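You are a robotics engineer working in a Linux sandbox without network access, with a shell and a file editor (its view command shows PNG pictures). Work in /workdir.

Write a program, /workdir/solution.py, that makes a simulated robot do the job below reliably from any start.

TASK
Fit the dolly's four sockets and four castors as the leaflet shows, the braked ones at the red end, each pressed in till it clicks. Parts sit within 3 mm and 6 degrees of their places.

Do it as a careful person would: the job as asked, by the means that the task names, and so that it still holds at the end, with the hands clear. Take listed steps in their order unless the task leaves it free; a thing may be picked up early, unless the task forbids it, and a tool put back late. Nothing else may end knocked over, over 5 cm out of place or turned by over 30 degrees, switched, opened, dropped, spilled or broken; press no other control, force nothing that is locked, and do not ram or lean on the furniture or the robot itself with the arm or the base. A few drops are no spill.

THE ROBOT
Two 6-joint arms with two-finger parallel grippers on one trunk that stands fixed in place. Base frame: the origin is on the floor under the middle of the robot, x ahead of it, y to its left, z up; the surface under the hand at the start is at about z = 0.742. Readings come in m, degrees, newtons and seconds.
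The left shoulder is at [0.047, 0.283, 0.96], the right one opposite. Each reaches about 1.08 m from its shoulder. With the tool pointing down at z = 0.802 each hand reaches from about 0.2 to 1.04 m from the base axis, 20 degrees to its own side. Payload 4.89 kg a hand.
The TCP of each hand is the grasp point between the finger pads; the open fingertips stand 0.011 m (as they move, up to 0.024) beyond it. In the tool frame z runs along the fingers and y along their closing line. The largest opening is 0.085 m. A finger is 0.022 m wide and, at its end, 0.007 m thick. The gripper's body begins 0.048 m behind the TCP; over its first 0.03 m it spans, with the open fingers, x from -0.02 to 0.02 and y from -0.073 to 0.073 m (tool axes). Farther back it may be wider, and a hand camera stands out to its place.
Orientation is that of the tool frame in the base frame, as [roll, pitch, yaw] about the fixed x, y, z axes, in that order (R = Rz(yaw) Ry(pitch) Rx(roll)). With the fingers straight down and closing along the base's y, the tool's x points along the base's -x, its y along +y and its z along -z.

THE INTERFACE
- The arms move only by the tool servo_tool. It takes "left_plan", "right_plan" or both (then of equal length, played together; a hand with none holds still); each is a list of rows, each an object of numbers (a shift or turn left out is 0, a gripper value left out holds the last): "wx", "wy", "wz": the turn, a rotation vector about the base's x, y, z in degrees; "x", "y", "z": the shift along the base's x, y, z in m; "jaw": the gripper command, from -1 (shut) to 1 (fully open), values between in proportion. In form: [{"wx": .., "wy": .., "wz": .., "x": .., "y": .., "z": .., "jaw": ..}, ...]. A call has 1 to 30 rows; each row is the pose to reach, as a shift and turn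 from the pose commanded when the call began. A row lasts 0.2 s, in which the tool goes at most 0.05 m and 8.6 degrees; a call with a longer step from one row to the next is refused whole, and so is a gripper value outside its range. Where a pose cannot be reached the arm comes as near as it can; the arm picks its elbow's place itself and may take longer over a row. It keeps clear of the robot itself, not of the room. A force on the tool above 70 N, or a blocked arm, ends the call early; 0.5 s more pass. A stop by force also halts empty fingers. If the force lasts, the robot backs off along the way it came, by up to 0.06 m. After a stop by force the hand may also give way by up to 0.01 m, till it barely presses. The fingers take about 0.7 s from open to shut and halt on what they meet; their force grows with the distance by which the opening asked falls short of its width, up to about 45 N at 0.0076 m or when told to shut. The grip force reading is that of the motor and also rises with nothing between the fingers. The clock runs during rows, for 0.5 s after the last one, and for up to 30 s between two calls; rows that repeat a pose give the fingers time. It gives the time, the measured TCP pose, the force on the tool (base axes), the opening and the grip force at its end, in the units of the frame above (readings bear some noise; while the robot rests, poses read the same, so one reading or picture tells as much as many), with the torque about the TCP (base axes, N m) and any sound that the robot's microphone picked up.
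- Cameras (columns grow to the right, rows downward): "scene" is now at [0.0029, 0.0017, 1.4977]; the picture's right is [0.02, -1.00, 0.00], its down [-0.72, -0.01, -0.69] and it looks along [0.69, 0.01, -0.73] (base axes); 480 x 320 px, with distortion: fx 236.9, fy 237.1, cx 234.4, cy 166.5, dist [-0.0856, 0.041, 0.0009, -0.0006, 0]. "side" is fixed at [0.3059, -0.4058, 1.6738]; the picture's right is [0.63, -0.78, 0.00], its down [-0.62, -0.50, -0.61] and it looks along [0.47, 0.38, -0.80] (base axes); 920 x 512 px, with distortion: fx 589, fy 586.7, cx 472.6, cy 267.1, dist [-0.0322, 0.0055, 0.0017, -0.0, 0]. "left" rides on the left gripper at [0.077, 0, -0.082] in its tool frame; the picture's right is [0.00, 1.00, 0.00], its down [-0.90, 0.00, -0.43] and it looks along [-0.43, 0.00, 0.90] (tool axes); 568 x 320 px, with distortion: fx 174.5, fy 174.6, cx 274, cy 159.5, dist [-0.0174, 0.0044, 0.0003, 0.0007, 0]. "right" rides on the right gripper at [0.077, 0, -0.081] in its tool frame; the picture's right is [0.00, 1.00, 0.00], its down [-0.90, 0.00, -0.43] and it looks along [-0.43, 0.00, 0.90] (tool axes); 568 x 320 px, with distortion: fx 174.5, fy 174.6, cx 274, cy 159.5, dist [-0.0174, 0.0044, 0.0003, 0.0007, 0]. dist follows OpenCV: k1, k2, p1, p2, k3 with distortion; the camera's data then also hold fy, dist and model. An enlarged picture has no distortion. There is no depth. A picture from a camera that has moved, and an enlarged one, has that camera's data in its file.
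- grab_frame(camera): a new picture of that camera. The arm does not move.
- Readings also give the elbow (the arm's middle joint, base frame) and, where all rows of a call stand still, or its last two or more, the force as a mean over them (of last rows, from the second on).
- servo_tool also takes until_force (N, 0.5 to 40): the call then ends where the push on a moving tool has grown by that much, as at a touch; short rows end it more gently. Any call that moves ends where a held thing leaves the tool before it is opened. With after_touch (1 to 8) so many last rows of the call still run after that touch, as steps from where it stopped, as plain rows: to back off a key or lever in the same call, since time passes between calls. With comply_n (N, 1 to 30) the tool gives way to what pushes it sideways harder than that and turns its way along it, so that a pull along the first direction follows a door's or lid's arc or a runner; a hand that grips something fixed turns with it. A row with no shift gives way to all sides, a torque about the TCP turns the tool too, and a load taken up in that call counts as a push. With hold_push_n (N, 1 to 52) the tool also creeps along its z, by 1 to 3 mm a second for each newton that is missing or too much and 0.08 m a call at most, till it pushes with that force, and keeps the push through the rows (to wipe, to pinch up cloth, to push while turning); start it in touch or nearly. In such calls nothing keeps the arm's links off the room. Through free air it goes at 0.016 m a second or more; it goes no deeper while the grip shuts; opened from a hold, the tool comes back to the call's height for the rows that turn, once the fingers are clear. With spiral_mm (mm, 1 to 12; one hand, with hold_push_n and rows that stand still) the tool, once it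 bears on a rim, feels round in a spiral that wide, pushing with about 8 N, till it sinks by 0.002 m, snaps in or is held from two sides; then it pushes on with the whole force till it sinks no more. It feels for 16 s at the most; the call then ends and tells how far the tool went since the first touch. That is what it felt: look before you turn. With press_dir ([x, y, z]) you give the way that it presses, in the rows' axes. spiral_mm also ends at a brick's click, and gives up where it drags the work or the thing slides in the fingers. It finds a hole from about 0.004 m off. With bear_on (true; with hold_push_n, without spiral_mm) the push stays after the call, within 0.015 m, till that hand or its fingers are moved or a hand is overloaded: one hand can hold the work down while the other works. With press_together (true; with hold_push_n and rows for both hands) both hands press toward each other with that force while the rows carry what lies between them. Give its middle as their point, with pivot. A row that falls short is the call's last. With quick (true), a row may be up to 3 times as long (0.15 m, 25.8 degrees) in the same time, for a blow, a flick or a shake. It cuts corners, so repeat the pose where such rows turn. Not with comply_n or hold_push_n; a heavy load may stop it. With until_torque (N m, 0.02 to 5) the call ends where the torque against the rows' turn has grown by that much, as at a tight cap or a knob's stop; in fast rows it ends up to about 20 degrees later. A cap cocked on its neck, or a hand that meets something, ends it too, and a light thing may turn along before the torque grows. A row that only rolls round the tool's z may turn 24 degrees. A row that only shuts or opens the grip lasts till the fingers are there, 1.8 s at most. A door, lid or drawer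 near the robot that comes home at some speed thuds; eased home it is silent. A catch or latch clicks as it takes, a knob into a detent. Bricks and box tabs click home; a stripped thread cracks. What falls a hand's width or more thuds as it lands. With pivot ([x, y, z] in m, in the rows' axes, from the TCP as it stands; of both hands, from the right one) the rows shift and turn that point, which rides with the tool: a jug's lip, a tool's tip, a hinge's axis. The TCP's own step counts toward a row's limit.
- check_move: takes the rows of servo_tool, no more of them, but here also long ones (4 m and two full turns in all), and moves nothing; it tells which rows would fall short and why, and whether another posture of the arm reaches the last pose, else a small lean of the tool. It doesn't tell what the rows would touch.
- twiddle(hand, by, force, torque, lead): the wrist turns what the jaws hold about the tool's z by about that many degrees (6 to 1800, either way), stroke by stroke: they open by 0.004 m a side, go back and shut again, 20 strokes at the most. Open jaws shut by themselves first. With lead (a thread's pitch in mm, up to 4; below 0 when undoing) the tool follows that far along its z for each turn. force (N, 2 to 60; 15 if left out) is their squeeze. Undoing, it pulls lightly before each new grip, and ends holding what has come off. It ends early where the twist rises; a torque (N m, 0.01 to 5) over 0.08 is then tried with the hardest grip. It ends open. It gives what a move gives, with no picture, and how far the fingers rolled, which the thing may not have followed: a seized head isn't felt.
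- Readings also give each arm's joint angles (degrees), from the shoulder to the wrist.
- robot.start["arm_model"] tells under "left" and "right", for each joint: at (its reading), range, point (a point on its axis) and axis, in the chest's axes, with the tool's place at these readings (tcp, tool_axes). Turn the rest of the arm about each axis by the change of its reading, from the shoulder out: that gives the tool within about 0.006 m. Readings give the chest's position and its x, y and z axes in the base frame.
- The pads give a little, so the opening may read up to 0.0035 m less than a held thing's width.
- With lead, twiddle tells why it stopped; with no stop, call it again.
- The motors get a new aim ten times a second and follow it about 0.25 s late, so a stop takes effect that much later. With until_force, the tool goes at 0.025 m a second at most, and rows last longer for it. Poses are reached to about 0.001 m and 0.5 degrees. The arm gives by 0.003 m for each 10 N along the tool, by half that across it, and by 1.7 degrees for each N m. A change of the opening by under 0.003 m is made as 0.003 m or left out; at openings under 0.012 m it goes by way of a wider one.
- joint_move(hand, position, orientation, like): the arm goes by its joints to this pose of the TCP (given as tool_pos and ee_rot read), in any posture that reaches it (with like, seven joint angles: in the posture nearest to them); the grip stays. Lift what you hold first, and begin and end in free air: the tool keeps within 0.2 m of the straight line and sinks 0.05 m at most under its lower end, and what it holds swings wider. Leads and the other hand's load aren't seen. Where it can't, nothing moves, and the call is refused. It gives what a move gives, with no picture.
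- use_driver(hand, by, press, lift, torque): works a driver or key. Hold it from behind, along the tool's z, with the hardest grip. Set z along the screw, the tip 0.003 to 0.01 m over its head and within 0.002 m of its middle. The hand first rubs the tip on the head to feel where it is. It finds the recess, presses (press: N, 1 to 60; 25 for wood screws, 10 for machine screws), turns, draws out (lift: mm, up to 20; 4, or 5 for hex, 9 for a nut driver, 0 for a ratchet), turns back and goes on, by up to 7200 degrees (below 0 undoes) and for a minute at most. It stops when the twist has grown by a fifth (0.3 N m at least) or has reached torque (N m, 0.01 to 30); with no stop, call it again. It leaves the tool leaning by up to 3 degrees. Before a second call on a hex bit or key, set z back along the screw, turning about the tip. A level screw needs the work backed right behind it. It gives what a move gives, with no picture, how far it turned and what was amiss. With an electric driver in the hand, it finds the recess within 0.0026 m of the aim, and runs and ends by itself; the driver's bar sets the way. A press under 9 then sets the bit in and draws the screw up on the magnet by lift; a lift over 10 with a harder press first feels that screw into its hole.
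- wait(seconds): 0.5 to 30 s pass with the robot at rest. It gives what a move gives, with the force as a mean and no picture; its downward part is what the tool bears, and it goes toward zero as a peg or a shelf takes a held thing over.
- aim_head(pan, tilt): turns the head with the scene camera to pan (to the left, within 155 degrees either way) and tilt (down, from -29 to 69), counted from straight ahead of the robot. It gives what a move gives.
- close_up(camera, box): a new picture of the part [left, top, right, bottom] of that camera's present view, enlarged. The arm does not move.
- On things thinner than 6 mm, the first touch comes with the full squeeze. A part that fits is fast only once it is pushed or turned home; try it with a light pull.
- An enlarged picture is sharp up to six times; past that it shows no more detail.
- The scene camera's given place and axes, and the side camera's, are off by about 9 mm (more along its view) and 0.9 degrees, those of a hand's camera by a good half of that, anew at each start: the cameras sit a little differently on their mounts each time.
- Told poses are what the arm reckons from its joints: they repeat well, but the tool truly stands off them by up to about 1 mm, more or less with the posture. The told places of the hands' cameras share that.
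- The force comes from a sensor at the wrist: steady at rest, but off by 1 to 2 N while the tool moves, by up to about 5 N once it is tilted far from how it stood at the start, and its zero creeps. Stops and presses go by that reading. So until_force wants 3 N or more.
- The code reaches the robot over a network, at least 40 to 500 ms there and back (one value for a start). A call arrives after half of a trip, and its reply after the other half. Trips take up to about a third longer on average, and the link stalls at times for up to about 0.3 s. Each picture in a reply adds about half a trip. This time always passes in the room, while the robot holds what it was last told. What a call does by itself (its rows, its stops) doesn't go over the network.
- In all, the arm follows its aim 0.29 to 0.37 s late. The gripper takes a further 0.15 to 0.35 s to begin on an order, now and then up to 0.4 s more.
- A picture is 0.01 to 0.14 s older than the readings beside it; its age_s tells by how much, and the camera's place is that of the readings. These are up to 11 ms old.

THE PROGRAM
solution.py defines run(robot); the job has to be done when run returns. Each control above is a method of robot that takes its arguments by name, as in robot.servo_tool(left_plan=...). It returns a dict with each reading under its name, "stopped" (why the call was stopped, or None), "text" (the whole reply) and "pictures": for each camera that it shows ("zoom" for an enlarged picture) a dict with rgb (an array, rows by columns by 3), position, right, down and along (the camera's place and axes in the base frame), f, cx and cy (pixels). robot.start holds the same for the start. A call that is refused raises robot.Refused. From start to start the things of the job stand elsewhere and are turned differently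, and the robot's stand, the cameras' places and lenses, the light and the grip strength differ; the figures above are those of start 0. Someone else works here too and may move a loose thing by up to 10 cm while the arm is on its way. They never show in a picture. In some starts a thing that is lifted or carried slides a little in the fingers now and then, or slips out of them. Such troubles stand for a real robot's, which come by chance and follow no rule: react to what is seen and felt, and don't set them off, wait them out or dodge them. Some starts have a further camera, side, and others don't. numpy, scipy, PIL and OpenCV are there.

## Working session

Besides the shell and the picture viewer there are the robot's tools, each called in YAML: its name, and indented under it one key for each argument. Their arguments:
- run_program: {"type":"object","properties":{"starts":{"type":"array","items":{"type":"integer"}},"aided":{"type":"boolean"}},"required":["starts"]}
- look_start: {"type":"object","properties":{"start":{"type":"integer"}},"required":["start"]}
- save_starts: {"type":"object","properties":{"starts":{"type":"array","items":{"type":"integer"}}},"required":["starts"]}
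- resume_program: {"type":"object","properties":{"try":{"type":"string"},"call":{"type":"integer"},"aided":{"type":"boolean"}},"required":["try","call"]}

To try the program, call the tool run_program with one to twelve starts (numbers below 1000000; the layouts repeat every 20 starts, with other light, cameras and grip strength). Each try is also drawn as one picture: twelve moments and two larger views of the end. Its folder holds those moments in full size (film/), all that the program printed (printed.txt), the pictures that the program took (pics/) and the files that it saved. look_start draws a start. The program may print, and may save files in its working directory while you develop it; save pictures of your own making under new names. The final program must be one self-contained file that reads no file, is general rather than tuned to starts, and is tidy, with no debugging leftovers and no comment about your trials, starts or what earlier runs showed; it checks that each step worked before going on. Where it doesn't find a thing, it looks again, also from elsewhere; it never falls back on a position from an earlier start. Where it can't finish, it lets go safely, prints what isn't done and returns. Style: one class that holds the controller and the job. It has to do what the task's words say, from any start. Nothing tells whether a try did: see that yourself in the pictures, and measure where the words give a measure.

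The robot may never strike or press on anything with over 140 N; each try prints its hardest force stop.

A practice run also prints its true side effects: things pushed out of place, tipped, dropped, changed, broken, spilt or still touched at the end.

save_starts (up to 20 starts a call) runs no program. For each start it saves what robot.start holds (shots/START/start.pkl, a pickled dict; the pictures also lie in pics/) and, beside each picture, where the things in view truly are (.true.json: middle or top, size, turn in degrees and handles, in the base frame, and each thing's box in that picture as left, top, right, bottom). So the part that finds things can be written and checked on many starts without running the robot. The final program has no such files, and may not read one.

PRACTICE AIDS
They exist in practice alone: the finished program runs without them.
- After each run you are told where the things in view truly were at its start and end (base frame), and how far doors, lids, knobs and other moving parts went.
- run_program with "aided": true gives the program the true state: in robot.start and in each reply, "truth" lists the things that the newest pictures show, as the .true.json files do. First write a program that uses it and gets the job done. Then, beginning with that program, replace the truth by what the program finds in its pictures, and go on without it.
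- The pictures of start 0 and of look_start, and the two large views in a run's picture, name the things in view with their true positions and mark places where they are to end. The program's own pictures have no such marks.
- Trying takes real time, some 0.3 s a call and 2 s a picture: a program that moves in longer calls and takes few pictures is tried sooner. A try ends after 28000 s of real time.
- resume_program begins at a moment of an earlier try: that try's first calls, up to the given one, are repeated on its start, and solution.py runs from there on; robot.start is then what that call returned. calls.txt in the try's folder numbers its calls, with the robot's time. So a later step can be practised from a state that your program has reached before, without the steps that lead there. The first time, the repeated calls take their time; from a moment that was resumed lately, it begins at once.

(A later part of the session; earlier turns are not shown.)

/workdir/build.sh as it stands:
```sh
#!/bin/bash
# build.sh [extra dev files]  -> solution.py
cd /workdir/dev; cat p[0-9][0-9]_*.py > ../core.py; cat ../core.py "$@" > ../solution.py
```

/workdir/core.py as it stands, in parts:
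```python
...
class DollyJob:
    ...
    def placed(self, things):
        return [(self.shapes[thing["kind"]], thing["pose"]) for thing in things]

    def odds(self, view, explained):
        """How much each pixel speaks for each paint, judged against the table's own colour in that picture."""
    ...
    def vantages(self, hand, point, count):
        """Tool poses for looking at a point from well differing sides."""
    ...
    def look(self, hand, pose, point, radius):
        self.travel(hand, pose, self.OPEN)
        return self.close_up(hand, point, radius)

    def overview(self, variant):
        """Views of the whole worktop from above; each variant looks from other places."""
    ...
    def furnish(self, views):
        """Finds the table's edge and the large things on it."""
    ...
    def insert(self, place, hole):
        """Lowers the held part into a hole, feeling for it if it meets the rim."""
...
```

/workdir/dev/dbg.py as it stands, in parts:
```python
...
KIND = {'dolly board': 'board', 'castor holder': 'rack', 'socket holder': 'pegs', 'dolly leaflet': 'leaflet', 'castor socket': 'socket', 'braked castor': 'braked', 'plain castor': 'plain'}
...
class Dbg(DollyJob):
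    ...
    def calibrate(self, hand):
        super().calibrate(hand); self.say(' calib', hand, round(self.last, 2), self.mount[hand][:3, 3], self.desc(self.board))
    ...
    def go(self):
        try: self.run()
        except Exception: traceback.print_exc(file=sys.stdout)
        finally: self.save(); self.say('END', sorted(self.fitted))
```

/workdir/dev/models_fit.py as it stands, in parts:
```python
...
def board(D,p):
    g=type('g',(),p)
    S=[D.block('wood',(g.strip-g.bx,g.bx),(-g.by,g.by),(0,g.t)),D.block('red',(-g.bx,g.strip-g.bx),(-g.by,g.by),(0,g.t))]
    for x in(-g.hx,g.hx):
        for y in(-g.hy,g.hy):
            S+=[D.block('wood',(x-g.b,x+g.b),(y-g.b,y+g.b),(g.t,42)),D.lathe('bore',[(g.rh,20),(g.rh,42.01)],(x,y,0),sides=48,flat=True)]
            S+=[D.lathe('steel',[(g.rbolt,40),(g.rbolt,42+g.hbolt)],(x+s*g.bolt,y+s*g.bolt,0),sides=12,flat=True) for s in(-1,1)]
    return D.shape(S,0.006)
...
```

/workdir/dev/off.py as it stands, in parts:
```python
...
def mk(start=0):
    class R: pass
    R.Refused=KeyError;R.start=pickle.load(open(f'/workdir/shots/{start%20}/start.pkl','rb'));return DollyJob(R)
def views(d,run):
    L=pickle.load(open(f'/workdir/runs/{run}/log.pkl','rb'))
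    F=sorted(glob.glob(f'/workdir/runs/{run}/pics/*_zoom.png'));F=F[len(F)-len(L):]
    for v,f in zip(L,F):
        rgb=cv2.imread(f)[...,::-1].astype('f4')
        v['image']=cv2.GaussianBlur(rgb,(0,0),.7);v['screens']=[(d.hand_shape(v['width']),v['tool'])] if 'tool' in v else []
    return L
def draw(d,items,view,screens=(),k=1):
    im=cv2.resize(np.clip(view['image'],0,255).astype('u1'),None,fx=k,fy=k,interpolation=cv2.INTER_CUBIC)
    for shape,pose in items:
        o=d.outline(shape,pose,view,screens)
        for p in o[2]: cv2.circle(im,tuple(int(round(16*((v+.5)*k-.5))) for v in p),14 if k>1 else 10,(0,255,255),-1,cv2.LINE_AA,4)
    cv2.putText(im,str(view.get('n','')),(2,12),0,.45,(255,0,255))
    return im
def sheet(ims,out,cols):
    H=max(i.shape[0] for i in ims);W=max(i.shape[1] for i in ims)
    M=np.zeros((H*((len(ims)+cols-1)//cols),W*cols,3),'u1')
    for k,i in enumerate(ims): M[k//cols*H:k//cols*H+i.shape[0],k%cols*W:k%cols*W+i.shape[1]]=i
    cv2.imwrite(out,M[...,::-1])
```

```bash
cd /workdir; head -n 82 runs/017_start0/printed.txt | cut -c1-210
```

```text
   0    0 SURVEY 0
  14   28  furn board [0.7835 0.0228 0.7638] tilt 0 yaw -95.7 | err [  1.5 -10.2   0.8] tilt 0 yaw -96.0
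  14   28  furn leaflet [ 1.1057 -0.023   0.8745] tilt 0 yaw -4.8
  14   28  furn pegs [0.7265 0.3184 0.756 ] tilt 0 yaw -175.7
  26   56  calib right 0.72 [-0.      0.0017  0.0035] board [0.7826 0.0333 0.7637] tilt 0 yaw -95.8 | err [0.6 0.3 0.7] tilt 0 yaw -96.0
  39   84  calib left 0.7 [-0.0006  0.0039  0.0117] board [0.7834 0.0332 0.7637] tilt 0 yaw -95.7 | err [1.4 0.2 0.7] tilt 0 yaw -96.0
  39   84  furn board [0.7835 0.0337 0.7637] tilt 0 yaw -95.7 | err [1.5 0.7 0.7] tilt 0 yaw -96.0
  39   84  furn leaflet [ 1.1034 -0.0275  0.8745] tilt 0 yaw -4.7 | err [ 5.4  1.5 -0.5] tilt 0 yaw -95.0
  39   84  furn rack [ 0.795  -0.2512  0.754 ] tilt 0 yaw -88.1
  39   84  furn pegs [0.7257 0.328  0.756 ] tilt 0 yaw -175.7 | err [ 0.7 -1.  -0. ] tilt 0 yaw -86.0
  45   99  examine [0.416 0.536 0.819] None
  51  114  examine [0.668 0.372 0.756] None
  57  129   settle pegs 0.7 [ 0.6  1.7 -0. ] 0.04
  57  129  examine [0.756 0.424 0.774] socket [0.7578 0.4286 0.7581] tilt 0 yaw 169.0 | err [0.8 0.6 0.1] tilt 0 yaw -34.0
  63  144   settle pegs 0.64 [ 0.8 -0.6 -0. ] 0.01
  63  144  examine [0.82  0.444 0.756] socket [0.8187 0.4406 0.7584] tilt 0 yaw -172.2 | err [0.7 0.6 0.4] tilt 0 yaw 110.0
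  69  159  examine [0.888 0.28  0.765] socket [0.8887 0.2795 0.7582] tilt 0 yaw -167.7 | err [0.7 0.5 0.2] tilt 0 yaw -102.0
  75  174   settle pegs 0.63 [-1.3 -0.7 -0. ] 0.01
  75  174  examine [0.756 0.248 0.765] socket [0.7564 0.2502 0.758 ] tilt 0 yaw -177.2 | err [0.4 0.2 0. ] tilt 0 yaw 127.0
  82  196  examine [ 0.592 -0.236  0.756] plain [ 0.5835 -0.22    0.7568] tilt 92 yaw 14.9 | err [ 0.5 -1.  -0.2] tilt 92 yaw 15.0
  88  213  examine [ 0.916 -0.436  0.756] braked [ 0.9044 -0.4293  0.7561] tilt 91 yaw 72.1 | err [ 1.4 -0.3  0.1] tilt 90 yaw 72.0
  94  226   settle rack 0.82 [-0.9 -2.2 -0. ] 0.08
  94  226  examine [ 0.74  -0.216  0.819] braked [ 0.7415 -0.2312  0.7894] tilt 3 yaw -87.8 | err [0.5 0.8 0.4] tilt 3 yaw -88.0
 101  246   settle rack 0.94 [ 0.1 -0.5 -0. ] 0.04
 101  246  examine [ 0.848 -0.224  0.819] plain [ 0.845  -0.2201  0.7901] tilt 0 yaw -88.1 | err [1.  0.9 1.1] tilt 0 yaw -88.0
 101  246 MOVE socket [0.8887 0.2795 0.7582] left cost 0.0 w 0.028 op 0.05 tilts 0 0 hole 0 True
 104  259   confirm 0.73 [-0.1 -0.1 -0. ] socket [0.8885 0.2794 0.7582] tilt 0 yaw -167.7 | err [0.5 0.4 0.2] tilt 0 yaw -102.0
 107  266     took [0.8889 0.2794 0.7874] F [-1  0  0] M [-0.  -0.1  0. ] w 0.0276
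 110  272   hold 0.67 moved 0.7 mm 0.2 deg socket [0.7122 0.1668 0.8365] tilt 0 yaw -96.1 | err [ 0.2  0.8 -0.5] tilt 0 yaw -31.0
 110  272   settle board 0.79 [-0.2 -0.5 -0. ] 0.02
 113  277       follow stopped in row 5 (left hand): the force on the tool changed by as much as w [] [0.7107 0.1662 0.8282] F [-2  0  1] w 0.0276
 114  281       insert stopped in row 3 (left hand): the force on the tool passed its limit at 70  ['the left tool went since the first touch: [-0.0007, 0.0011, -0.0202]'] [0.7102 0.167  0.8081] F [-1  0  1] w 
 114  281     inserted [0.7102 0.167  0.8081] F [-1  0  1] M [-0.  -0.2  0. ] w 0.0276
 118  286   confirm 0.84 [-0.   0.8  0.6] socket [0.7112 0.1668 0.7776] tilt 0 yaw -95.7 | err [0.2 0.8 0.6] tilt 0 yaw -30.0
 120  290       follow stopped in row 8 (left hand): the force on the tool changed by as much as w [] [0.7115 0.1664 0.8173] F [0 0 2] w 0.0
 120  290     press from [0.7115 0.1664 0.8173] F [0 0 2] M [-0. -0. -0.] w 0.0
 122  293       press  ['heard: snap'] [0.7116 0.1657 0.816 ] F [-10   2  29] w 0.0
 123  295     pressed True [0.7116 0.1658 0.8161] F [-1  0  2] M [-0.  -0.1 -0. ] w 0.0
 124  297 MOVE socket [0.7564 0.2502 0.758 ] left cost 0.0 w 0.028 op 0.05 tilts 0 0 hole 1 True
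 126  301   confirm 0.72 [ 0.4 -0.   0. ] socket [0.7569 0.2502 0.7581] tilt 0 yaw -177.2 | err [0.9 0.2 0.1] tilt 0 yaw 127.0
 129  309     took [0.7564 0.25   0.7872] F [-1  1  1] M [-0.2 -0.1  0. ] w 0.0276
 132  314   hold 0.64 moved 1.0 mm 0.4 deg socket [0.8811 0.15   0.8369] tilt 0 yaw -95.8 | err [ 0.1  1.  -0.1] tilt 0 yaw -151.0
 132  314   settle board 0.72 [ 0.1 -0.2 -0. ] 0.07
 135  320       follow stopped in row 5 (left hand): the force on the tool changed by as much as w [] [0.8794 0.1486 0.8277] F [ 0  1 -1] w 0.0276
 136  322       insert stopped in row 3 (left hand): the force on the tool passed its limit at 70  [] [0.8793 0.1483 0.8084] F [-1  0  1] w 0.0276
 136  322     inserted [0.8793 0.1483 0.8084] F [-1  0  1] M [ 0.  -0.2 -0. ] w 0.0276
 140  328   confirm 0.82 [-0.3 -0.4 -0.4] socket [0.8801 0.1486 0.7766] tilt 0 yaw -95.7 | err [ 0.1  0.6 -0.4] tilt 0 yaw -150.0
 142  332       follow stopped in row 8 (left hand): the force on the tool changed by as much as w [] [0.8805 0.149  0.8174] F [-1  0  2] w 0.0
 142  332     press from [0.8805 0.149  0.8174] F [-1  0  2] M [ 0.  -0.1  0. ] w 0.0
 144  335       press  ['heard: snap'] [0.8806 0.1492 0.816 ] F [-7  1 25] w 0.0
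 145  336     pressed True [0.8807 0.1493 0.8161] F [-1 -1  4] M [ 0.2 -0.1  0. ] w 0.0
 146  338 MOVE socket [0.8187 0.4406 0.7584] left cost 0.0 w 0.028 op 0.05 tilts 0 0 hole 2 True
 148  342   confirm 0.73 [ 0.1 -0.1 -0. ] socket [0.8187 0.4404 0.7583] tilt 0 yaw -172.2 | err [0.7 0.4 0.3] tilt 0 yaw 110.0
 151  349     took [0.8192 0.4406 0.7876] F [-1  0  1] M [ 0.  -0.2  0. ] w 0.0273
 154  355   hold 0.65 moved 1.2 mm 0.3 deg socket [ 0.6871 -0.0825  0.836 ] tilt 0 yaw -95.6 | err [ 0.1  0.5 -0. ] tilt 0 yaw -173.0
 154  355   settle board 0.69 [-0.8  0.3 -0. ] 0.24
 157  361     inserted [ 0.6838 -0.0826  0.8168] F [0 0 1] M [ 0.  0. -0.] w 0.0273
 161  366   confirm 0.82 [0.2 0.4 0.1] socket [ 0.6855 -0.082   0.7771] tilt 0 yaw -95.7 | err [0.5 1.  0.1] tilt 0 yaw -171.0
 163  371       follow stopped in row 8 (left hand): the force on the tool changed by as much as w [] [ 0.6856 -0.0824  0.8172] F [-1 -1  1] w 0.0
 163  371     press from [ 0.6856 -0.0824  0.8172] F [-1 -1  1] M [ 0.  -0.2 -0. ] w 0.0
 165  374       press  ['heard: snap'] [ 0.6853 -0.0827  0.8161] F [-6  4 25] w 0.0
 166  375     pressed True [ 0.6854 -0.0827  0.8161] F [-1  0  1] M [ 0.1 -0.2 -0. ] w 0.0
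 167  377 MOVE socket [0.7578 0.4286 0.7581] left cost 0.3 w 0.028 op 0.05 tilts 15 15 hole 3 True
 169  382   confirm 0.89 [ 0.1 -0.3 -0. ] socket [0.758  0.4283 0.7581] tilt 0 yaw 169.0 | err [1.  0.3 0.1] tilt 0 yaw -34.0
 172  389     took [0.7627 0.4276 0.7871] F [-1  0  1] M [-0.  -0.1 -0. ] w 0.0276
 174  396       follow stopped in row 19 (left hand): the held thing left the tool; the commanded  ['heard: thud'] [ 0.8536 -0.0892  0.8947] F [0 0 0] w 0.0
Looking again: the left hand did not arrive (stopped in row 19 (left hand): the held thing left the tool; the commanded pose is now the measured one).
Looking again: the part has slipped out of the fingers.
 175  397 SURVEY 2
 188  423  furn board [0.7834 0.0341 0.7638] tilt 0 yaw -95.8 | err [1.4 2.1 0.8] tilt 0 yaw -96.0
 188  423  furn leaflet [ 1.1067 -0.0273  0.8745] tilt 0 yaw -4.7
 188  423  furn rack [0.8133 0.0285 0.754 ] tilt 0 yaw 174.2
 188  423  furn pegs [0.7259 0.3286 0.756 ] tilt 0 yaw -85.7 | err [ 0.9 -0.4 -0. ] tilt 0 yaw -86.0
 196  451  examine [0.712 0.356 0.765] None
 202  465  examine [0.692 0.312 0.81 ] None
 208  481  examine [0.672 0.336 0.765] None
 214  494  examine [0.652 0.344 0.819] None
 220  509  examine [0.672 0.372 0.756] None
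 226  524  examine [0.396 0.588 0.819] None
 232  539  examine [0.652 0.312 0.81 ] None
 239  560  examine [ 0.596 -0.236  0.756] plain [ 0.5834 -0.2199  0.757 ] tilt 92 yaw 14.9 | err [ 0.4 -0.9 -0. ] tilt 92 yaw 15.0
 245  576  examine [ 0.848 -0.216  0.819] plain [ 0.8451 -0.2203  0.7899] tilt 1 yaw -88.0 | err [1.1 0.7 0.9] tilt 0 yaw -88.0
```

View /workdir/runs/017_start0/film.png

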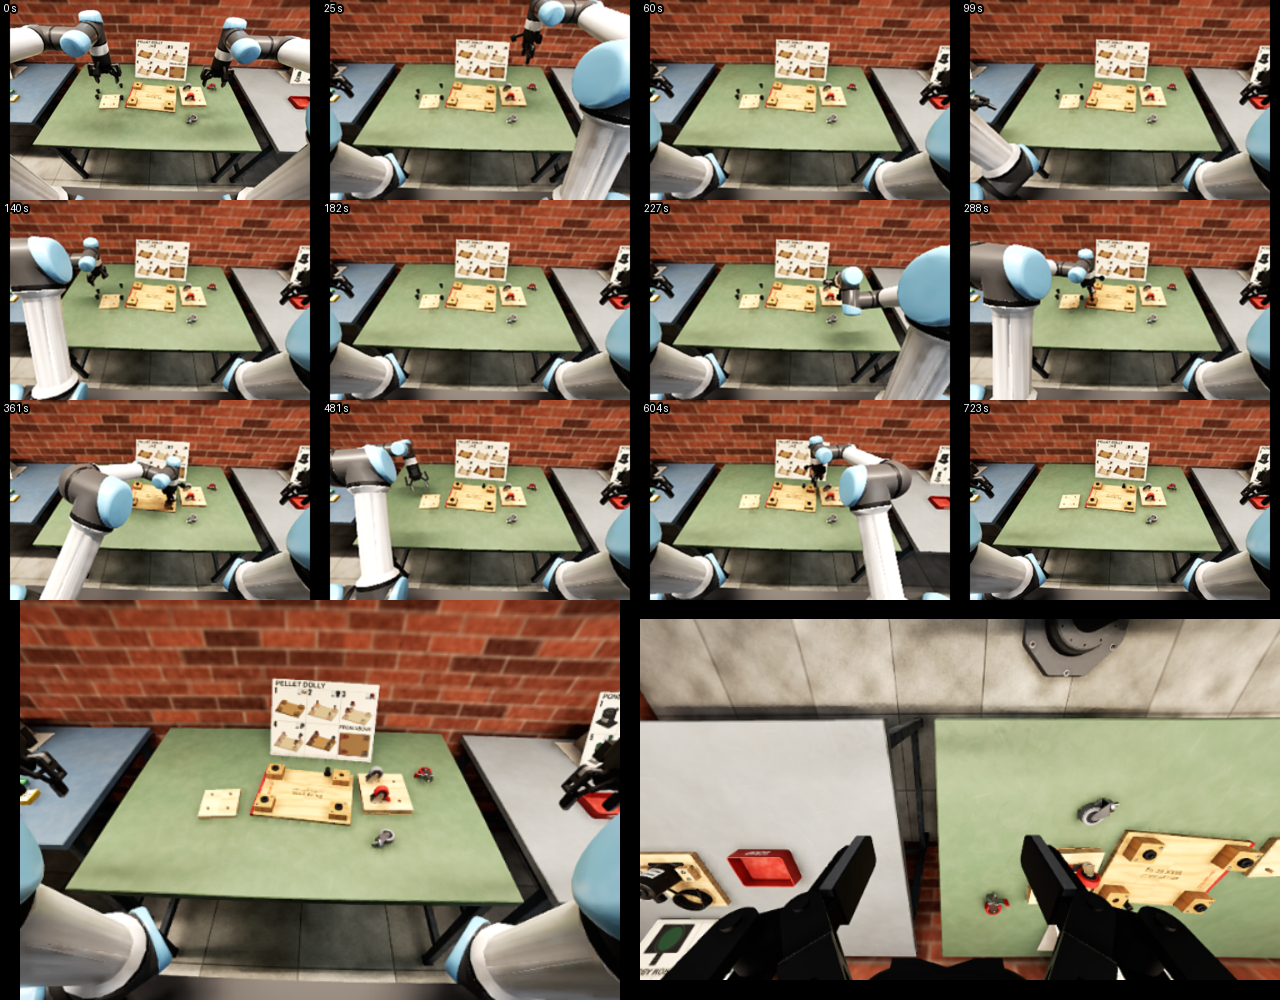

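```bash
cd /workdir; rm -f tmp/a.png; cat > tmp/s1.py <<'E'
import sys; sys.path.insert(0,'/workdir/dev')
from off import *
d=mk(0)
V=views(d,'017_start0')
S=[v for v in V if 'overview' in v['tag']][6:12]
for v in V: d.mount[v['camera']]=v['mount']
d.furnish(S)
d.things+= [t for t in V[-1]['things'] if t.get('fitted')]
known=[t for t in d.things if t['kind'] in d.PARTS or t['kind']=='leaflet']+[{"kind": "red end", "pose": d.board["pose"]}]
ims=[]
for v in S:
    ims.append(draw(d,d.placed(d.things),v))
    o=d.odds(v,known)
    ims.append((np.dstack([o[...,2],o[...,1],o[...,0]]).clip(0,1)*255).astype('u1'))
sheet([ims[i] for i in (0,2,4,1,3,5,6,8,10,7,9,11)],'tmp/a.png',3)
E
python3 tmp/s1.py
```

```text
(no output)
```

View /workdir/tmp/a.png

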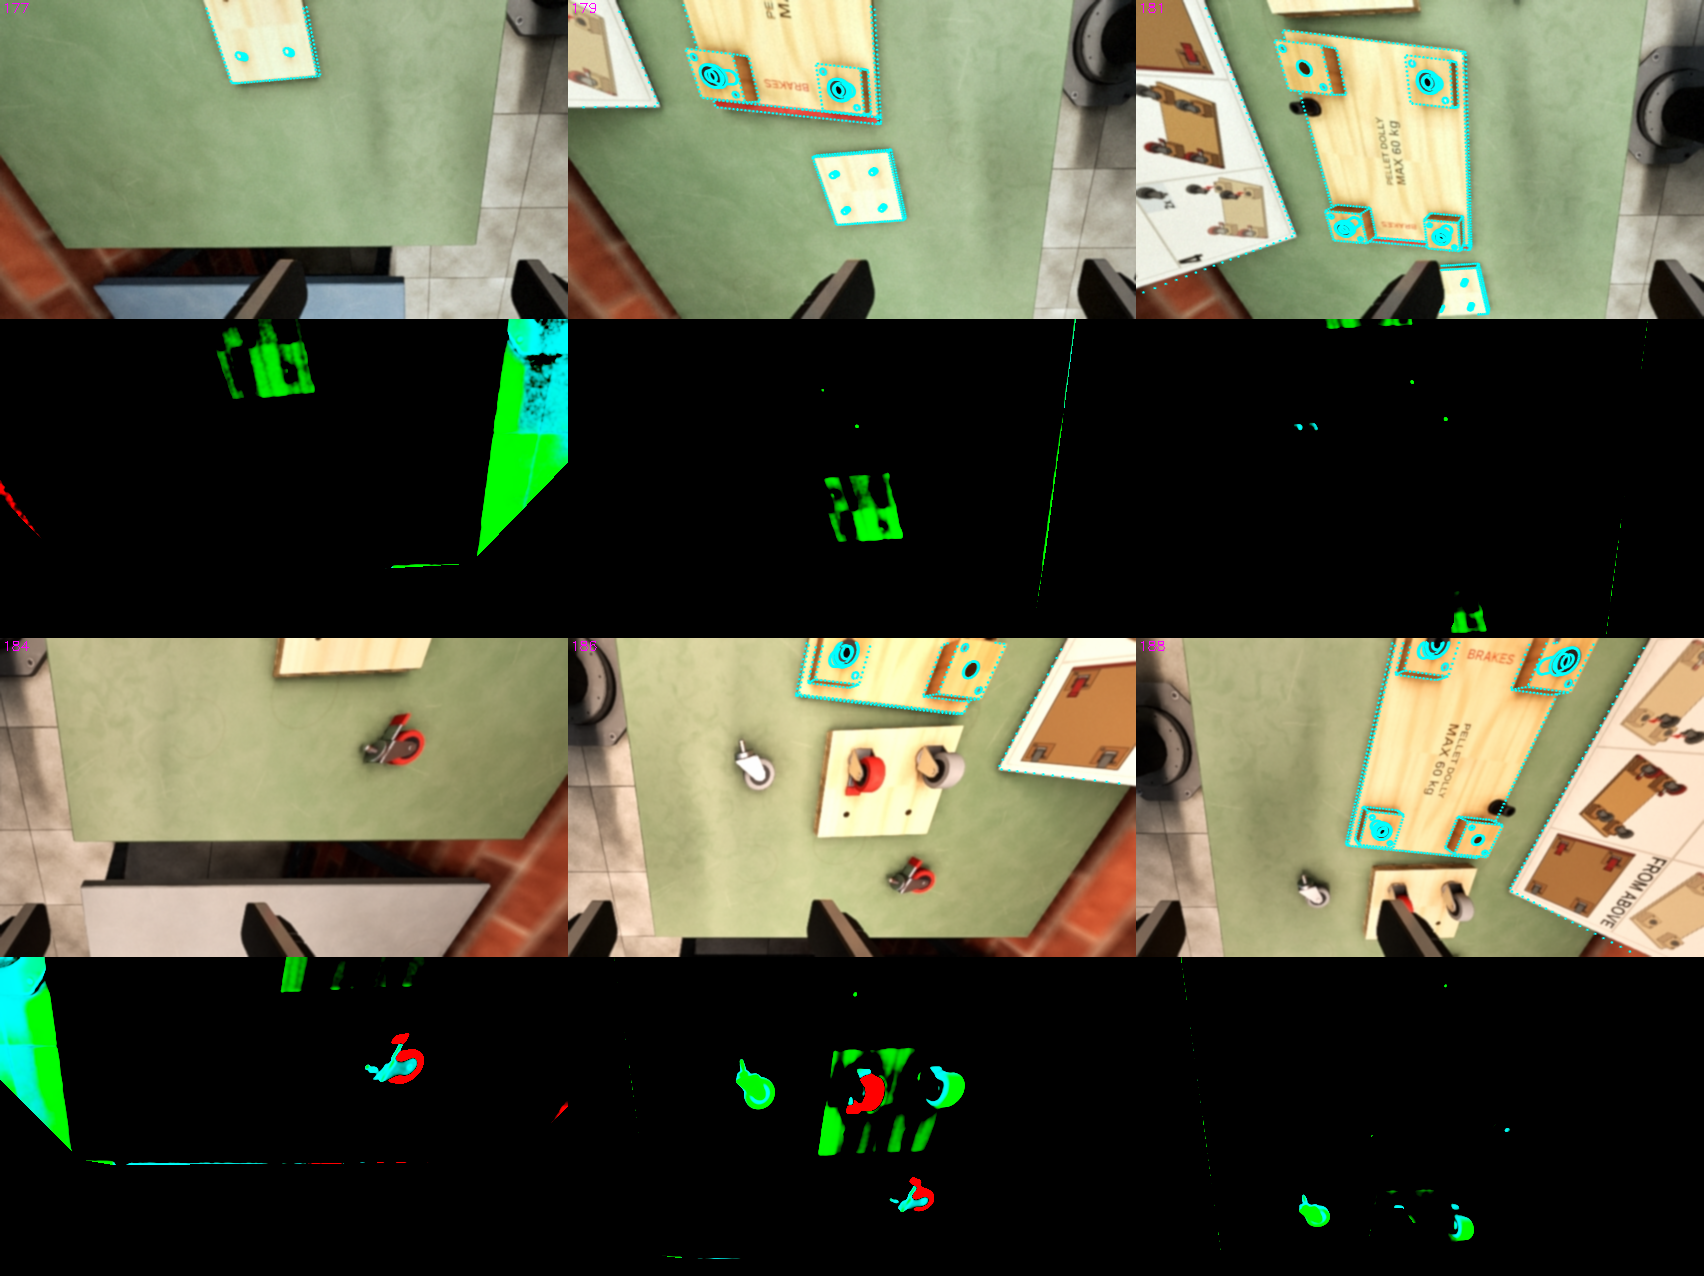

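```bash
cd /workdir; cat > dev/exp8.py <<'E'
class Col(Dbg):
    everything = {}
    def call(self, *a, **k):
        r = super().call(*a, **k)
        for t in r.get('truth') or []:
            if t['name'] in KIND: self.everything[t['name'], tuple(np.round(t['centre'], 2))] = t
        return r
    def say(self, *a):
        open('notes.txt', 'a').write(' '.join(map(str, a)) + '\n')
    def run(self):
        views = self.overview(0)
        self.furnish(views)
        for hand in ('right', 'left'): self.calibrate(hand)
        self.furnish(views)
        parts = []
        for t in sorted(self.everything.values(), key=lambda t: -t['centre'][1]):
            if KIND[t['name']] in self.PARTS and all(np.linalg.norm(np.subtract(t['centre'], o['centre'])) > 0.02 for o in parts): parts.append(t)
        for t in parts:
            p = np.array(t['centre']) + self.random.normal(size=3) * 0.008
            hand = 'left' if p[1] > 0 else 'right'
            for pose in self.vantages(hand, p, 3):
                self.look(hand, pose, p, 0.07); self.log[-1]['part'] = t
        self.log[0]['all'] = parts + [t for t in self.everything.values() if KIND[t['name']] not in self.PARTS]
        print(len(parts))
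def run(robot):
    Col(robot).go()
E
./build.sh dbg.py exp8.py
```

```text
(no output)
```

run_program:
  starts: [201,205,207,209,211,212,213,215,217,218]
  aided: true

```text
start 201: the program ran to its end; ended at 185 s after 89 calls; force stops 0; side effects: none; picture: runs/018_start201/film.png
truly, at the start (base frame, m): dolly board middle [0.714, 0.087, 0.763], turned 169.0 degrees; castor socket middle [0.672, 0.496, 0.758], turned -103.0 degrees; castor socket middle [0.86, 0.459, 0.758], turned 5.0 degrees; castor socket middle [0.659, 0.434, 0.758], turned 144.0 degrees; castor socket middle [0.794, 0.314, 0.773], turned -150.0 degrees; braked castor middle [0.69, -0.155, 0.789], turned -107.0 degrees; braked castor middle [0.953, -0.288, 0.756], turned 77.0 degrees; plain castor middle [0.792, -0.177, 0.789], turned -107.0 degrees; plain castor middle [0.572, -0.35, 0.757], turned -162.0 degrees; socket holder middle [0.793, 0.377, 0.756], turned -85.0 degrees; castor holder middle [0.733, -0.193, 0.754], turned -107.0 degrees
truly, at the end (base frame, m): dolly board middle [0.714, 0.087, 0.763], turned 169.0 degrees; castor socket middle [0.672, 0.496, 0.758], turned -103.0 degrees; castor socket middle [0.86, 0.459, 0.758], turned 5.0 degrees; castor socket middle [0.659, 0.434, 0.758], turned 144.0 degrees; castor socket middle [0.794, 0.314, 0.773], turned -150.0 degrees; braked castor middle [0.69, -0.155, 0.789], turned -107.0 degrees; braked castor middle [0.953, -0.288, 0.756], turned 77.0 degrees; plain castor middle [0.792, -0.177, 0.789], turned -107.0 degrees; plain castor middle [0.572, -0.35, 0.757], turned -162.0 degrees; castor holder middle [0.733, -0.193, 0.754], turned -107.0 degrees
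8

start 205: the program ran to its end; ended at 192 s after 89 calls; force stops 0; side effects: none; picture: runs/018_start205/film.png
truly, at the start (base frame, m): dolly board middle [0.762, 0.122, 0.763], turned 90.0 degrees; castor socket middle [0.622, 0.456, 0.773], turned -93.0 degrees; castor socket middle [0.672, 0.472, 0.758], turned -126.0 degrees; castor socket middle [0.606, 0.353, 0.773], turned 61.0 degrees; castor socket middle [0.829, 0.358, 0.758], turned -62.0 degrees; braked castor middle [0.509, -0.064, 0.756], turned -18.0 degrees; braked castor middle [0.611, -0.196, 0.772], turned 85.0 degrees; plain castor middle [0.831, -0.139, 0.789], turned -80.0 degrees; plain castor middle [0.744, -0.246, 0.789], turned -80.0 degrees; castor holder middle [0.785, -0.179, 0.754], turned -80.0 degrees; socket holder middle [0.666, 0.387, 0.756], turned -99.0 degrees
truly, at the end (base frame, m): dolly board middle [0.762, 0.122, 0.763], turned 90.0 degrees; castor socket middle [0.622, 0.456, 0.773], turned -93.0 degrees; castor socket middle [0.672, 0.472, 0.758], turned -126.0 degrees; castor socket middle [0.606, 0.353, 0.773], turned 61.0 degrees; castor socket middle [0.829, 0.358, 0.758], turned -62.0 degrees; braked castor middle [0.509, -0.064, 0.756], turned -18.0 degrees; braked castor middle [0.611, -0.196, 0.772], turned 85.0 degrees; plain castor middle [0.831, -0.139, 0.789], turned -80.0 degrees; plain castor middle [0.744, -0.246, 0.789], turned -80.0 degrees; castor holder middle [0.785, -0.179, 0.754], turned -80.0 degrees; dolly leaflet middle [1.033, 0.098, 0.875], turned -93.0 degrees; socket holder middle [0.666, 0.387, 0.756], turned -99.0 degrees
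8

start 207: the program ran to its end; ended at 198 s after 88 calls; force stops 0; side effects: none; picture: runs/018_start207/film.png
truly, at the start (base frame, m): dolly board middle [0.76, 0.039, 0.763], turned -70.0 degrees; castor socket middle [0.687, 0.422, 0.758], turned -73.0 degrees; castor socket middle [0.789, 0.431, 0.758], turned -83.0 degrees; castor socket middle [0.697, 0.271, 0.773], turned 83.0 degrees; castor socket middle [0.803, 0.334, 0.753], turned 125.0 degrees; braked castor middle [0.696, -0.301, 0.789], turned -72.0 degrees; braked castor middle [0.89, -0.323, 0.757], turned -97.0 degrees; plain castor middle [0.826, -0.241, 0.789], turned 159.0 degrees; plain castor middle [0.642, -0.462, 0.757], turned -88.0 degrees; socket holder middle [0.72, 0.335, 0.756], turned -90.0 degrees; castor holder middle [0.753, -0.307, 0.754], turned -72.0 degrees
truly, at the end (base frame, m): dolly board middle [0.76, 0.039, 0.763], turned -70.0 degrees; castor socket middle [0.687, 0.422, 0.758], turned -73.0 degrees; castor socket middle [0.789, 0.431, 0.758], turned -83.0 degrees; castor socket middle [0.697, 0.271, 0.773], turned 83.0 degrees; castor socket middle [0.803, 0.334, 0.753], turned 125.0 degrees; braked castor middle [0.696, -0.301, 0.789], turned -72.0 degrees; braked castor middle [0.89, -0.323, 0.757], turned -97.0 degrees; plain castor middle [0.826, -0.241, 0.789], turned 159.0 degrees; plain castor middle [0.642, -0.462, 0.757], turned -88.0 degrees; castor holder middle [0.753, -0.307, 0.754], turned -72.0 degrees
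8

start 209: the program ran to its end; ended at 198 s after 88 calls; force stops 0; side effects: none; picture: runs/018_start209/film.png
truly, at the start (base frame, m): dolly board middle [0.641, 0.038, 0.763], turned 14.0 degrees; castor socket middle [0.676, 0.329, 0.773], turned -93.0 degrees; castor socket middle [0.74, 0.395, 0.758], turned 23.0 degrees; castor socket middle [0.621, 0.254, 0.758], turned -20.0 degrees; castor socket middle [0.812, 0.254, 0.753], turned 99.0 degrees; braked castor middle [0.606, -0.24, 0.789], turned -123.0 degrees; braked castor middle [0.847, -0.475, 0.756], turned -42.0 degrees; plain castor middle [0.845, -0.329, 0.757], turned -26.0 degrees; plain castor middle [0.532, -0.349, 0.757], turned 35.0 degrees; socket holder middle [0.724, 0.29, 0.756], turned -93.0 degrees; castor holder middle [0.637, -0.288, 0.754], turned -123.0 degrees
truly, at the end (base frame, m): dolly board middle [0.641, 0.038, 0.763], turned 14.0 degrees; castor socket middle [0.676, 0.329, 0.773], turned -93.0 degrees; castor socket middle [0.74, 0.395, 0.758], turned 23.0 degrees; castor socket middle [0.621, 0.254, 0.758], turned -20.0 degrees; castor socket middle [0.812, 0.254, 0.753], turned 99.0 degrees; braked castor middle [0.606, -0.24, 0.789], turned -123.0 degrees; braked castor middle [0.847, -0.475, 0.756], turned -42.0 degrees; plain castor middle [0.845, -0.329, 0.757], turned -26.0 degrees; plain castor middle [0.532, -0.349, 0.757], turned 35.0 degrees; castor holder middle [0.637, -0.288, 0.754], turned -123.0 degrees
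8

start 211: the program ran to its end; ended at 185 s after 89 calls; force stops 0; side effects: none; picture: runs/018_start211/film.png
truly, at the start (base frame, m): dolly board middle [0.771, 0.001, 0.763], turned -91.0 degrees; castor socket middle [0.63, 0.356, 0.758], turned -145.0 degrees; castor socket middle [0.762, 0.383, 0.758], turned 92.0 degrees; castor socket middle [0.706, 0.199, 0.753], turned -172.0 degrees; castor socket middle [0.81, 0.247, 0.758], turned -142.0 degrees; braked castor middle [0.55, -0.224, 0.756], turned -23.0 degrees; braked castor middle [0.705, -0.426, 0.783], turned 40.0 degrees; plain castor middle [0.873, -0.239, 0.757], turned -169.0 degrees; plain castor middle [0.594, -0.382, 0.789], turned -97.0 degrees; castor holder middle [0.653, -0.33, 0.754], turned -97.0 degrees; socket holder middle [0.72, 0.285, 0.756], turned -90.0 degrees
truly, at the end (base frame, m): dolly board middle [0.771, 0.001, 0.763], turned -91.0 degrees; castor socket middle [0.63, 0.356, 0.758], turned -145.0 degrees; castor socket middle [0.762, 0.383, 0.758], turned 92.0 degrees; castor socket middle [0.706, 0.199, 0.753], turned -172.0 degrees; castor socket middle [0.81, 0.247, 0.758], turned -142.0 degrees; braked castor middle [0.55, -0.224, 0.756], turned -23.0 degrees; braked castor middle [0.705, -0.426, 0.783], turned 40.0 degrees; plain castor middle [0.873, -0.239, 0.757], turned -169.0 degrees; plain castor middle [0.594, -0.382, 0.789], turned -97.0 degrees; castor holder middle [0.653, -0.33, 0.754], turned -97.0 degrees; dolly leaflet middle [1.052, -0.09, 0.875], turned -86.0 degrees
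8

start 212: the program ran to its end; ended at 211 s after 88 calls; force stops 0; side effects: none; picture: runs/018_start212/film.png
truly, at the start (base frame, m): dolly board middle [0.596, 0.03, 0.763], turned -170.0 degrees; castor socket middle [0.545, 0.334, 0.758], turned 45.0 degrees; castor socket middle [0.754, 0.307, 0.758], turned -90.0 degrees; castor socket middle [0.58, 0.27, 0.758], turned -88.0 degrees; castor socket middle [0.66, 0.257, 0.773], turned 120.0 degrees; braked castor middle [0.471, -0.192, 0.762], turned -155.0 degrees; braked castor middle [0.701, -0.265, 0.757], turned 148.0 degrees; plain castor middle [0.849, -0.213, 0.757], turned -136.0 degrees; plain castor middle [0.528, -0.35, 0.789], turned -80.0 degrees; castor holder middle [0.569, -0.284, 0.754], turned -80.0 degrees; socket holder middle [0.67, 0.285, 0.756], turned -90.0 degrees
truly, at the end (base frame, m): dolly board middle [0.596, 0.03, 0.763], turned -170.0 degrees; castor socket middle [0.545, 0.334, 0.758], turned 45.0 degrees; castor socket middle [0.754, 0.307, 0.758], turned -90.0 degrees; castor socket middle [0.58, 0.27, 0.758], turned -88.0 degrees; castor socket middle [0.66, 0.257, 0.773], turned 120.0 degrees; braked castor middle [0.471, -0.192, 0.762], turned -155.0 degrees; braked castor middle [0.701, -0.265, 0.757], turned 148.0 degrees; plain castor middle [0.849, -0.213, 0.757], turned -136.0 degrees; plain castor middle [0.528, -0.35, 0.789], turned -80.0 degrees; castor holder middle [0.569, -0.284, 0.754], turned -80.0 degrees
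8

start 213: the program ran to its end; ended at 194 s after 88 calls; force stops 0; side effects: none; picture: runs/018_start213/film.png
truly, at the start (base frame, m): dolly board middle [0.695, 0.0, 0.763], turned -90.0 degrees; castor socket middle [0.536, 0.285, 0.758], turned -108.0 degrees; castor socket middle [0.717, 0.358, 0.758], turned -87.0 degrees; castor socket middle [0.589, 0.271, 0.773], turned -28.0 degrees; castor socket middle [0.648, 0.215, 0.758], turned 43.0 degrees; braked castor middle [0.57, -0.223, 0.772], turned 179.0 degrees; braked castor middle [0.793, -0.457, 0.769], turned 53.0 degrees; plain castor middle [0.906, -0.189, 0.757], turned 9.0 degrees; plain castor middle [0.471, -0.3, 0.757], turned 158.0 degrees; castor holder middle [0.747, -0.354, 0.754], turned -96.0 degrees; socket holder middle [0.656, 0.293, 0.756], turned -112.0 degrees
truly, at the end (base frame, m): dolly board middle [0.695, 0.0, 0.763], turned -90.0 degrees; castor socket middle [0.536, 0.285, 0.758], turned -108.0 degrees; castor socket middle [0.717, 0.358, 0.758], turned -87.0 degrees; castor socket middle [0.589, 0.271, 0.773], turned -28.0 degrees; castor socket middle [0.648, 0.215, 0.758], turned 43.0 degrees; braked castor middle [0.57, -0.223, 0.772], turned 179.0 degrees; braked castor middle [0.793, -0.457, 0.769], turned 53.0 degrees; plain castor middle [0.906, -0.189, 0.757], turned 9.0 degrees; plain castor middle [0.471, -0.3, 0.757], turned 158.0 degrees; castor holder middle [0.747, -0.354, 0.754], turned -96.0 degrees
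8

start 215: the program ran to its end; ended at 179 s after 88 calls; force stops 0; side effects: none; picture: runs/018_start215/film.png
truly, at the start (base frame, m): dolly board middle [0.611, 0.143, 0.763], turned -179.0 degrees; castor socket middle [0.556, 0.45, 0.758], turned 43.0 degrees; castor socket middle [0.825, 0.447, 0.758], turned 59.0 degrees; castor socket middle [0.658, 0.358, 0.773], turned -43.0 degrees; castor socket middle [0.811, 0.354, 0.758], turned 17.0 degrees; braked castor middle [0.619, -0.052, 0.756], turned 30.0 degrees; braked castor middle [0.852, -0.305, 0.772], turned 168.0 degrees; plain castor middle [0.817, -0.053, 0.757], turned -148.0 degrees; plain castor middle [0.591, -0.263, 0.757], turned 120.0 degrees; socket holder middle [0.638, 0.413, 0.756], turned -85.0 degrees; castor holder middle [0.73, -0.215, 0.754], turned -90.0 degrees
truly, at the end (base frame, m): dolly board middle [0.611, 0.143, 0.763], turned -179.0 degrees; castor socket middle [0.556, 0.45, 0.758], turned 43.0 degrees; castor socket middle [0.825, 0.447, 0.758], turned 59.0 degrees; castor socket middle [0.658, 0.358, 0.773], turned -43.0 degrees; castor socket middle [0.811, 0.354, 0.758], turned 17.0 degrees; braked castor middle [0.619, -0.052, 0.756], turned 30.0 degrees; braked castor middle [0.852, -0.305, 0.772], turned 168.0 degrees; plain castor middle [0.817, -0.053, 0.757], turned -148.0 degrees; plain castor middle [0.591, -0.263, 0.757], turned 120.0 degrees; castor holder middle [0.73, -0.215, 0.754], turned -90.0 degrees; dolly leaflet middle [1.02, -0.027, 0.875], turned -100.0 degrees; socket holder middle [0.638, 0.413, 0.756], turned -85.0 degrees
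8

start 217: the program ran to its end; ended at 204 s after 88 calls; force stops 0; side effects: none; picture: runs/018_start217/film.png
truly, at the start (base frame, m): dolly board middle [0.643, 0.056, 0.763], turned 97.0 degrees; castor socket middle [0.708, 0.297, 0.754], turned 123.0 degrees; castor socket middle [0.72, 0.463, 0.758], turned -72.0 degrees; castor socket middle [0.592, 0.33, 0.758], turned 23.0 degrees; castor socket middle [0.832, 0.309, 0.773], turned -97.0 degrees; braked castor middle [0.62, -0.211, 0.789], turned -92.0 degrees; braked castor middle [0.774, -0.444, 0.756], turned 112.0 degrees; plain castor middle [0.909, -0.285, 0.757], turned -40.0 degrees; plain castor middle [0.686, -0.462, 0.757], turned -103.0 degrees; castor holder middle [0.671, -0.236, 0.754], turned -92.0 degrees
truly, at the end (base frame, m): dolly board middle [0.643, 0.056, 0.763], turned 97.0 degrees; castor socket middle [0.708, 0.297, 0.754], turned 123.0 degrees; castor socket middle [0.72, 0.463, 0.758], turned -72.0 degrees; castor socket middle [0.592, 0.33, 0.758], turned 23.0 degrees; castor socket middle [0.832, 0.309, 0.773], turned -97.0 degrees; braked castor middle [0.62, -0.211, 0.789], turned -92.0 degrees; braked castor middle [0.774, -0.444, 0.756], turned 112.0 degrees; plain castor middle [0.909, -0.285, 0.757], turned -40.0 degrees; plain castor middle [0.686, -0.462, 0.757], turned -103.0 degrees; castor holder middle [0.671, -0.236, 0.754], turned -92.0 degrees
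8

start 218: the program ran to its end; ended at 25 s after 14 calls; force stops 0; side effects: none; picture: runs/018_start218/film.png
truly, at the start (base frame, m): dolly board middle [0.687, -0.058, 0.763], turned -92.0 degrees; castor socket middle [0.56, 0.218, 0.758], turned -92.0 degrees; castor socket middle [0.797, 0.268, 0.773], turned 90.0 degrees; castor socket middle [0.668, 0.208, 0.758], turned -7.0 degrees; castor socket middle [0.738, 0.193, 0.773], turned -147.0 degrees; braked castor middle [0.549, -0.285, 0.788], turned -150.0 degrees; braked castor middle [0.802, -0.516, 0.756], turned -60.0 degrees; plain castor middle [0.619, -0.367, 0.789], turned -117.0 degrees; plain castor middle [0.435, -0.354, 0.757], turned -53.0 degrees; socket holder middle [0.729, 0.271, 0.756], turned -118.0 degrees; castor holder middle [0.558, -0.372, 0.754], turned -117.0 degrees; dolly leaflet middle [0.939, -0.046, 0.875], turned -88.0 degrees
truly, at the end (base frame, m): dolly board middle [0.687, -0.058, 0.763], turned -92.0 degrees; castor socket middle [0.56, 0.218, 0.758], turned -92.0 degrees; castor socket middle [0.797, 0.268, 0.773], turned 90.0 degrees; castor socket middle [0.668, 0.208, 0.758], turned -7.0 degrees; castor socket middle [0.738, 0.193, 0.773], turned -147.0 degrees; braked castor middle [0.549, -0.285, 0.788], turned -150.0 degrees; braked castor middle [0.802, -0.516, 0.756], turned -60.0 degrees; plain castor middle [0.619, -0.367, 0.789], turned -117.0 degrees; plain castor middle [0.435, -0.354, 0.757], turned -53.0 degrees; dolly leaflet middle [0.939, -0.046, 0.875], turned -88.0 degrees
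Traceback (most recent call last):
  File "solution.py", line 1390, in go
    try: self.run()
         ~~~~~~~~^^
  File "solution.py", line 1404, in run
    self.furnish(views)
    ~~~~~~~~~~~~^^^^^^^
  File "solution.py", line 1359, in furnish
    super().furnish(views)
    ~~~~~~~~~~~~~~~^^^^^^^
  File "solution.py", line 917, in furnish
    raise RuntimeError(f"the {kind} was not found")
RuntimeError: the leaflet was not found
```

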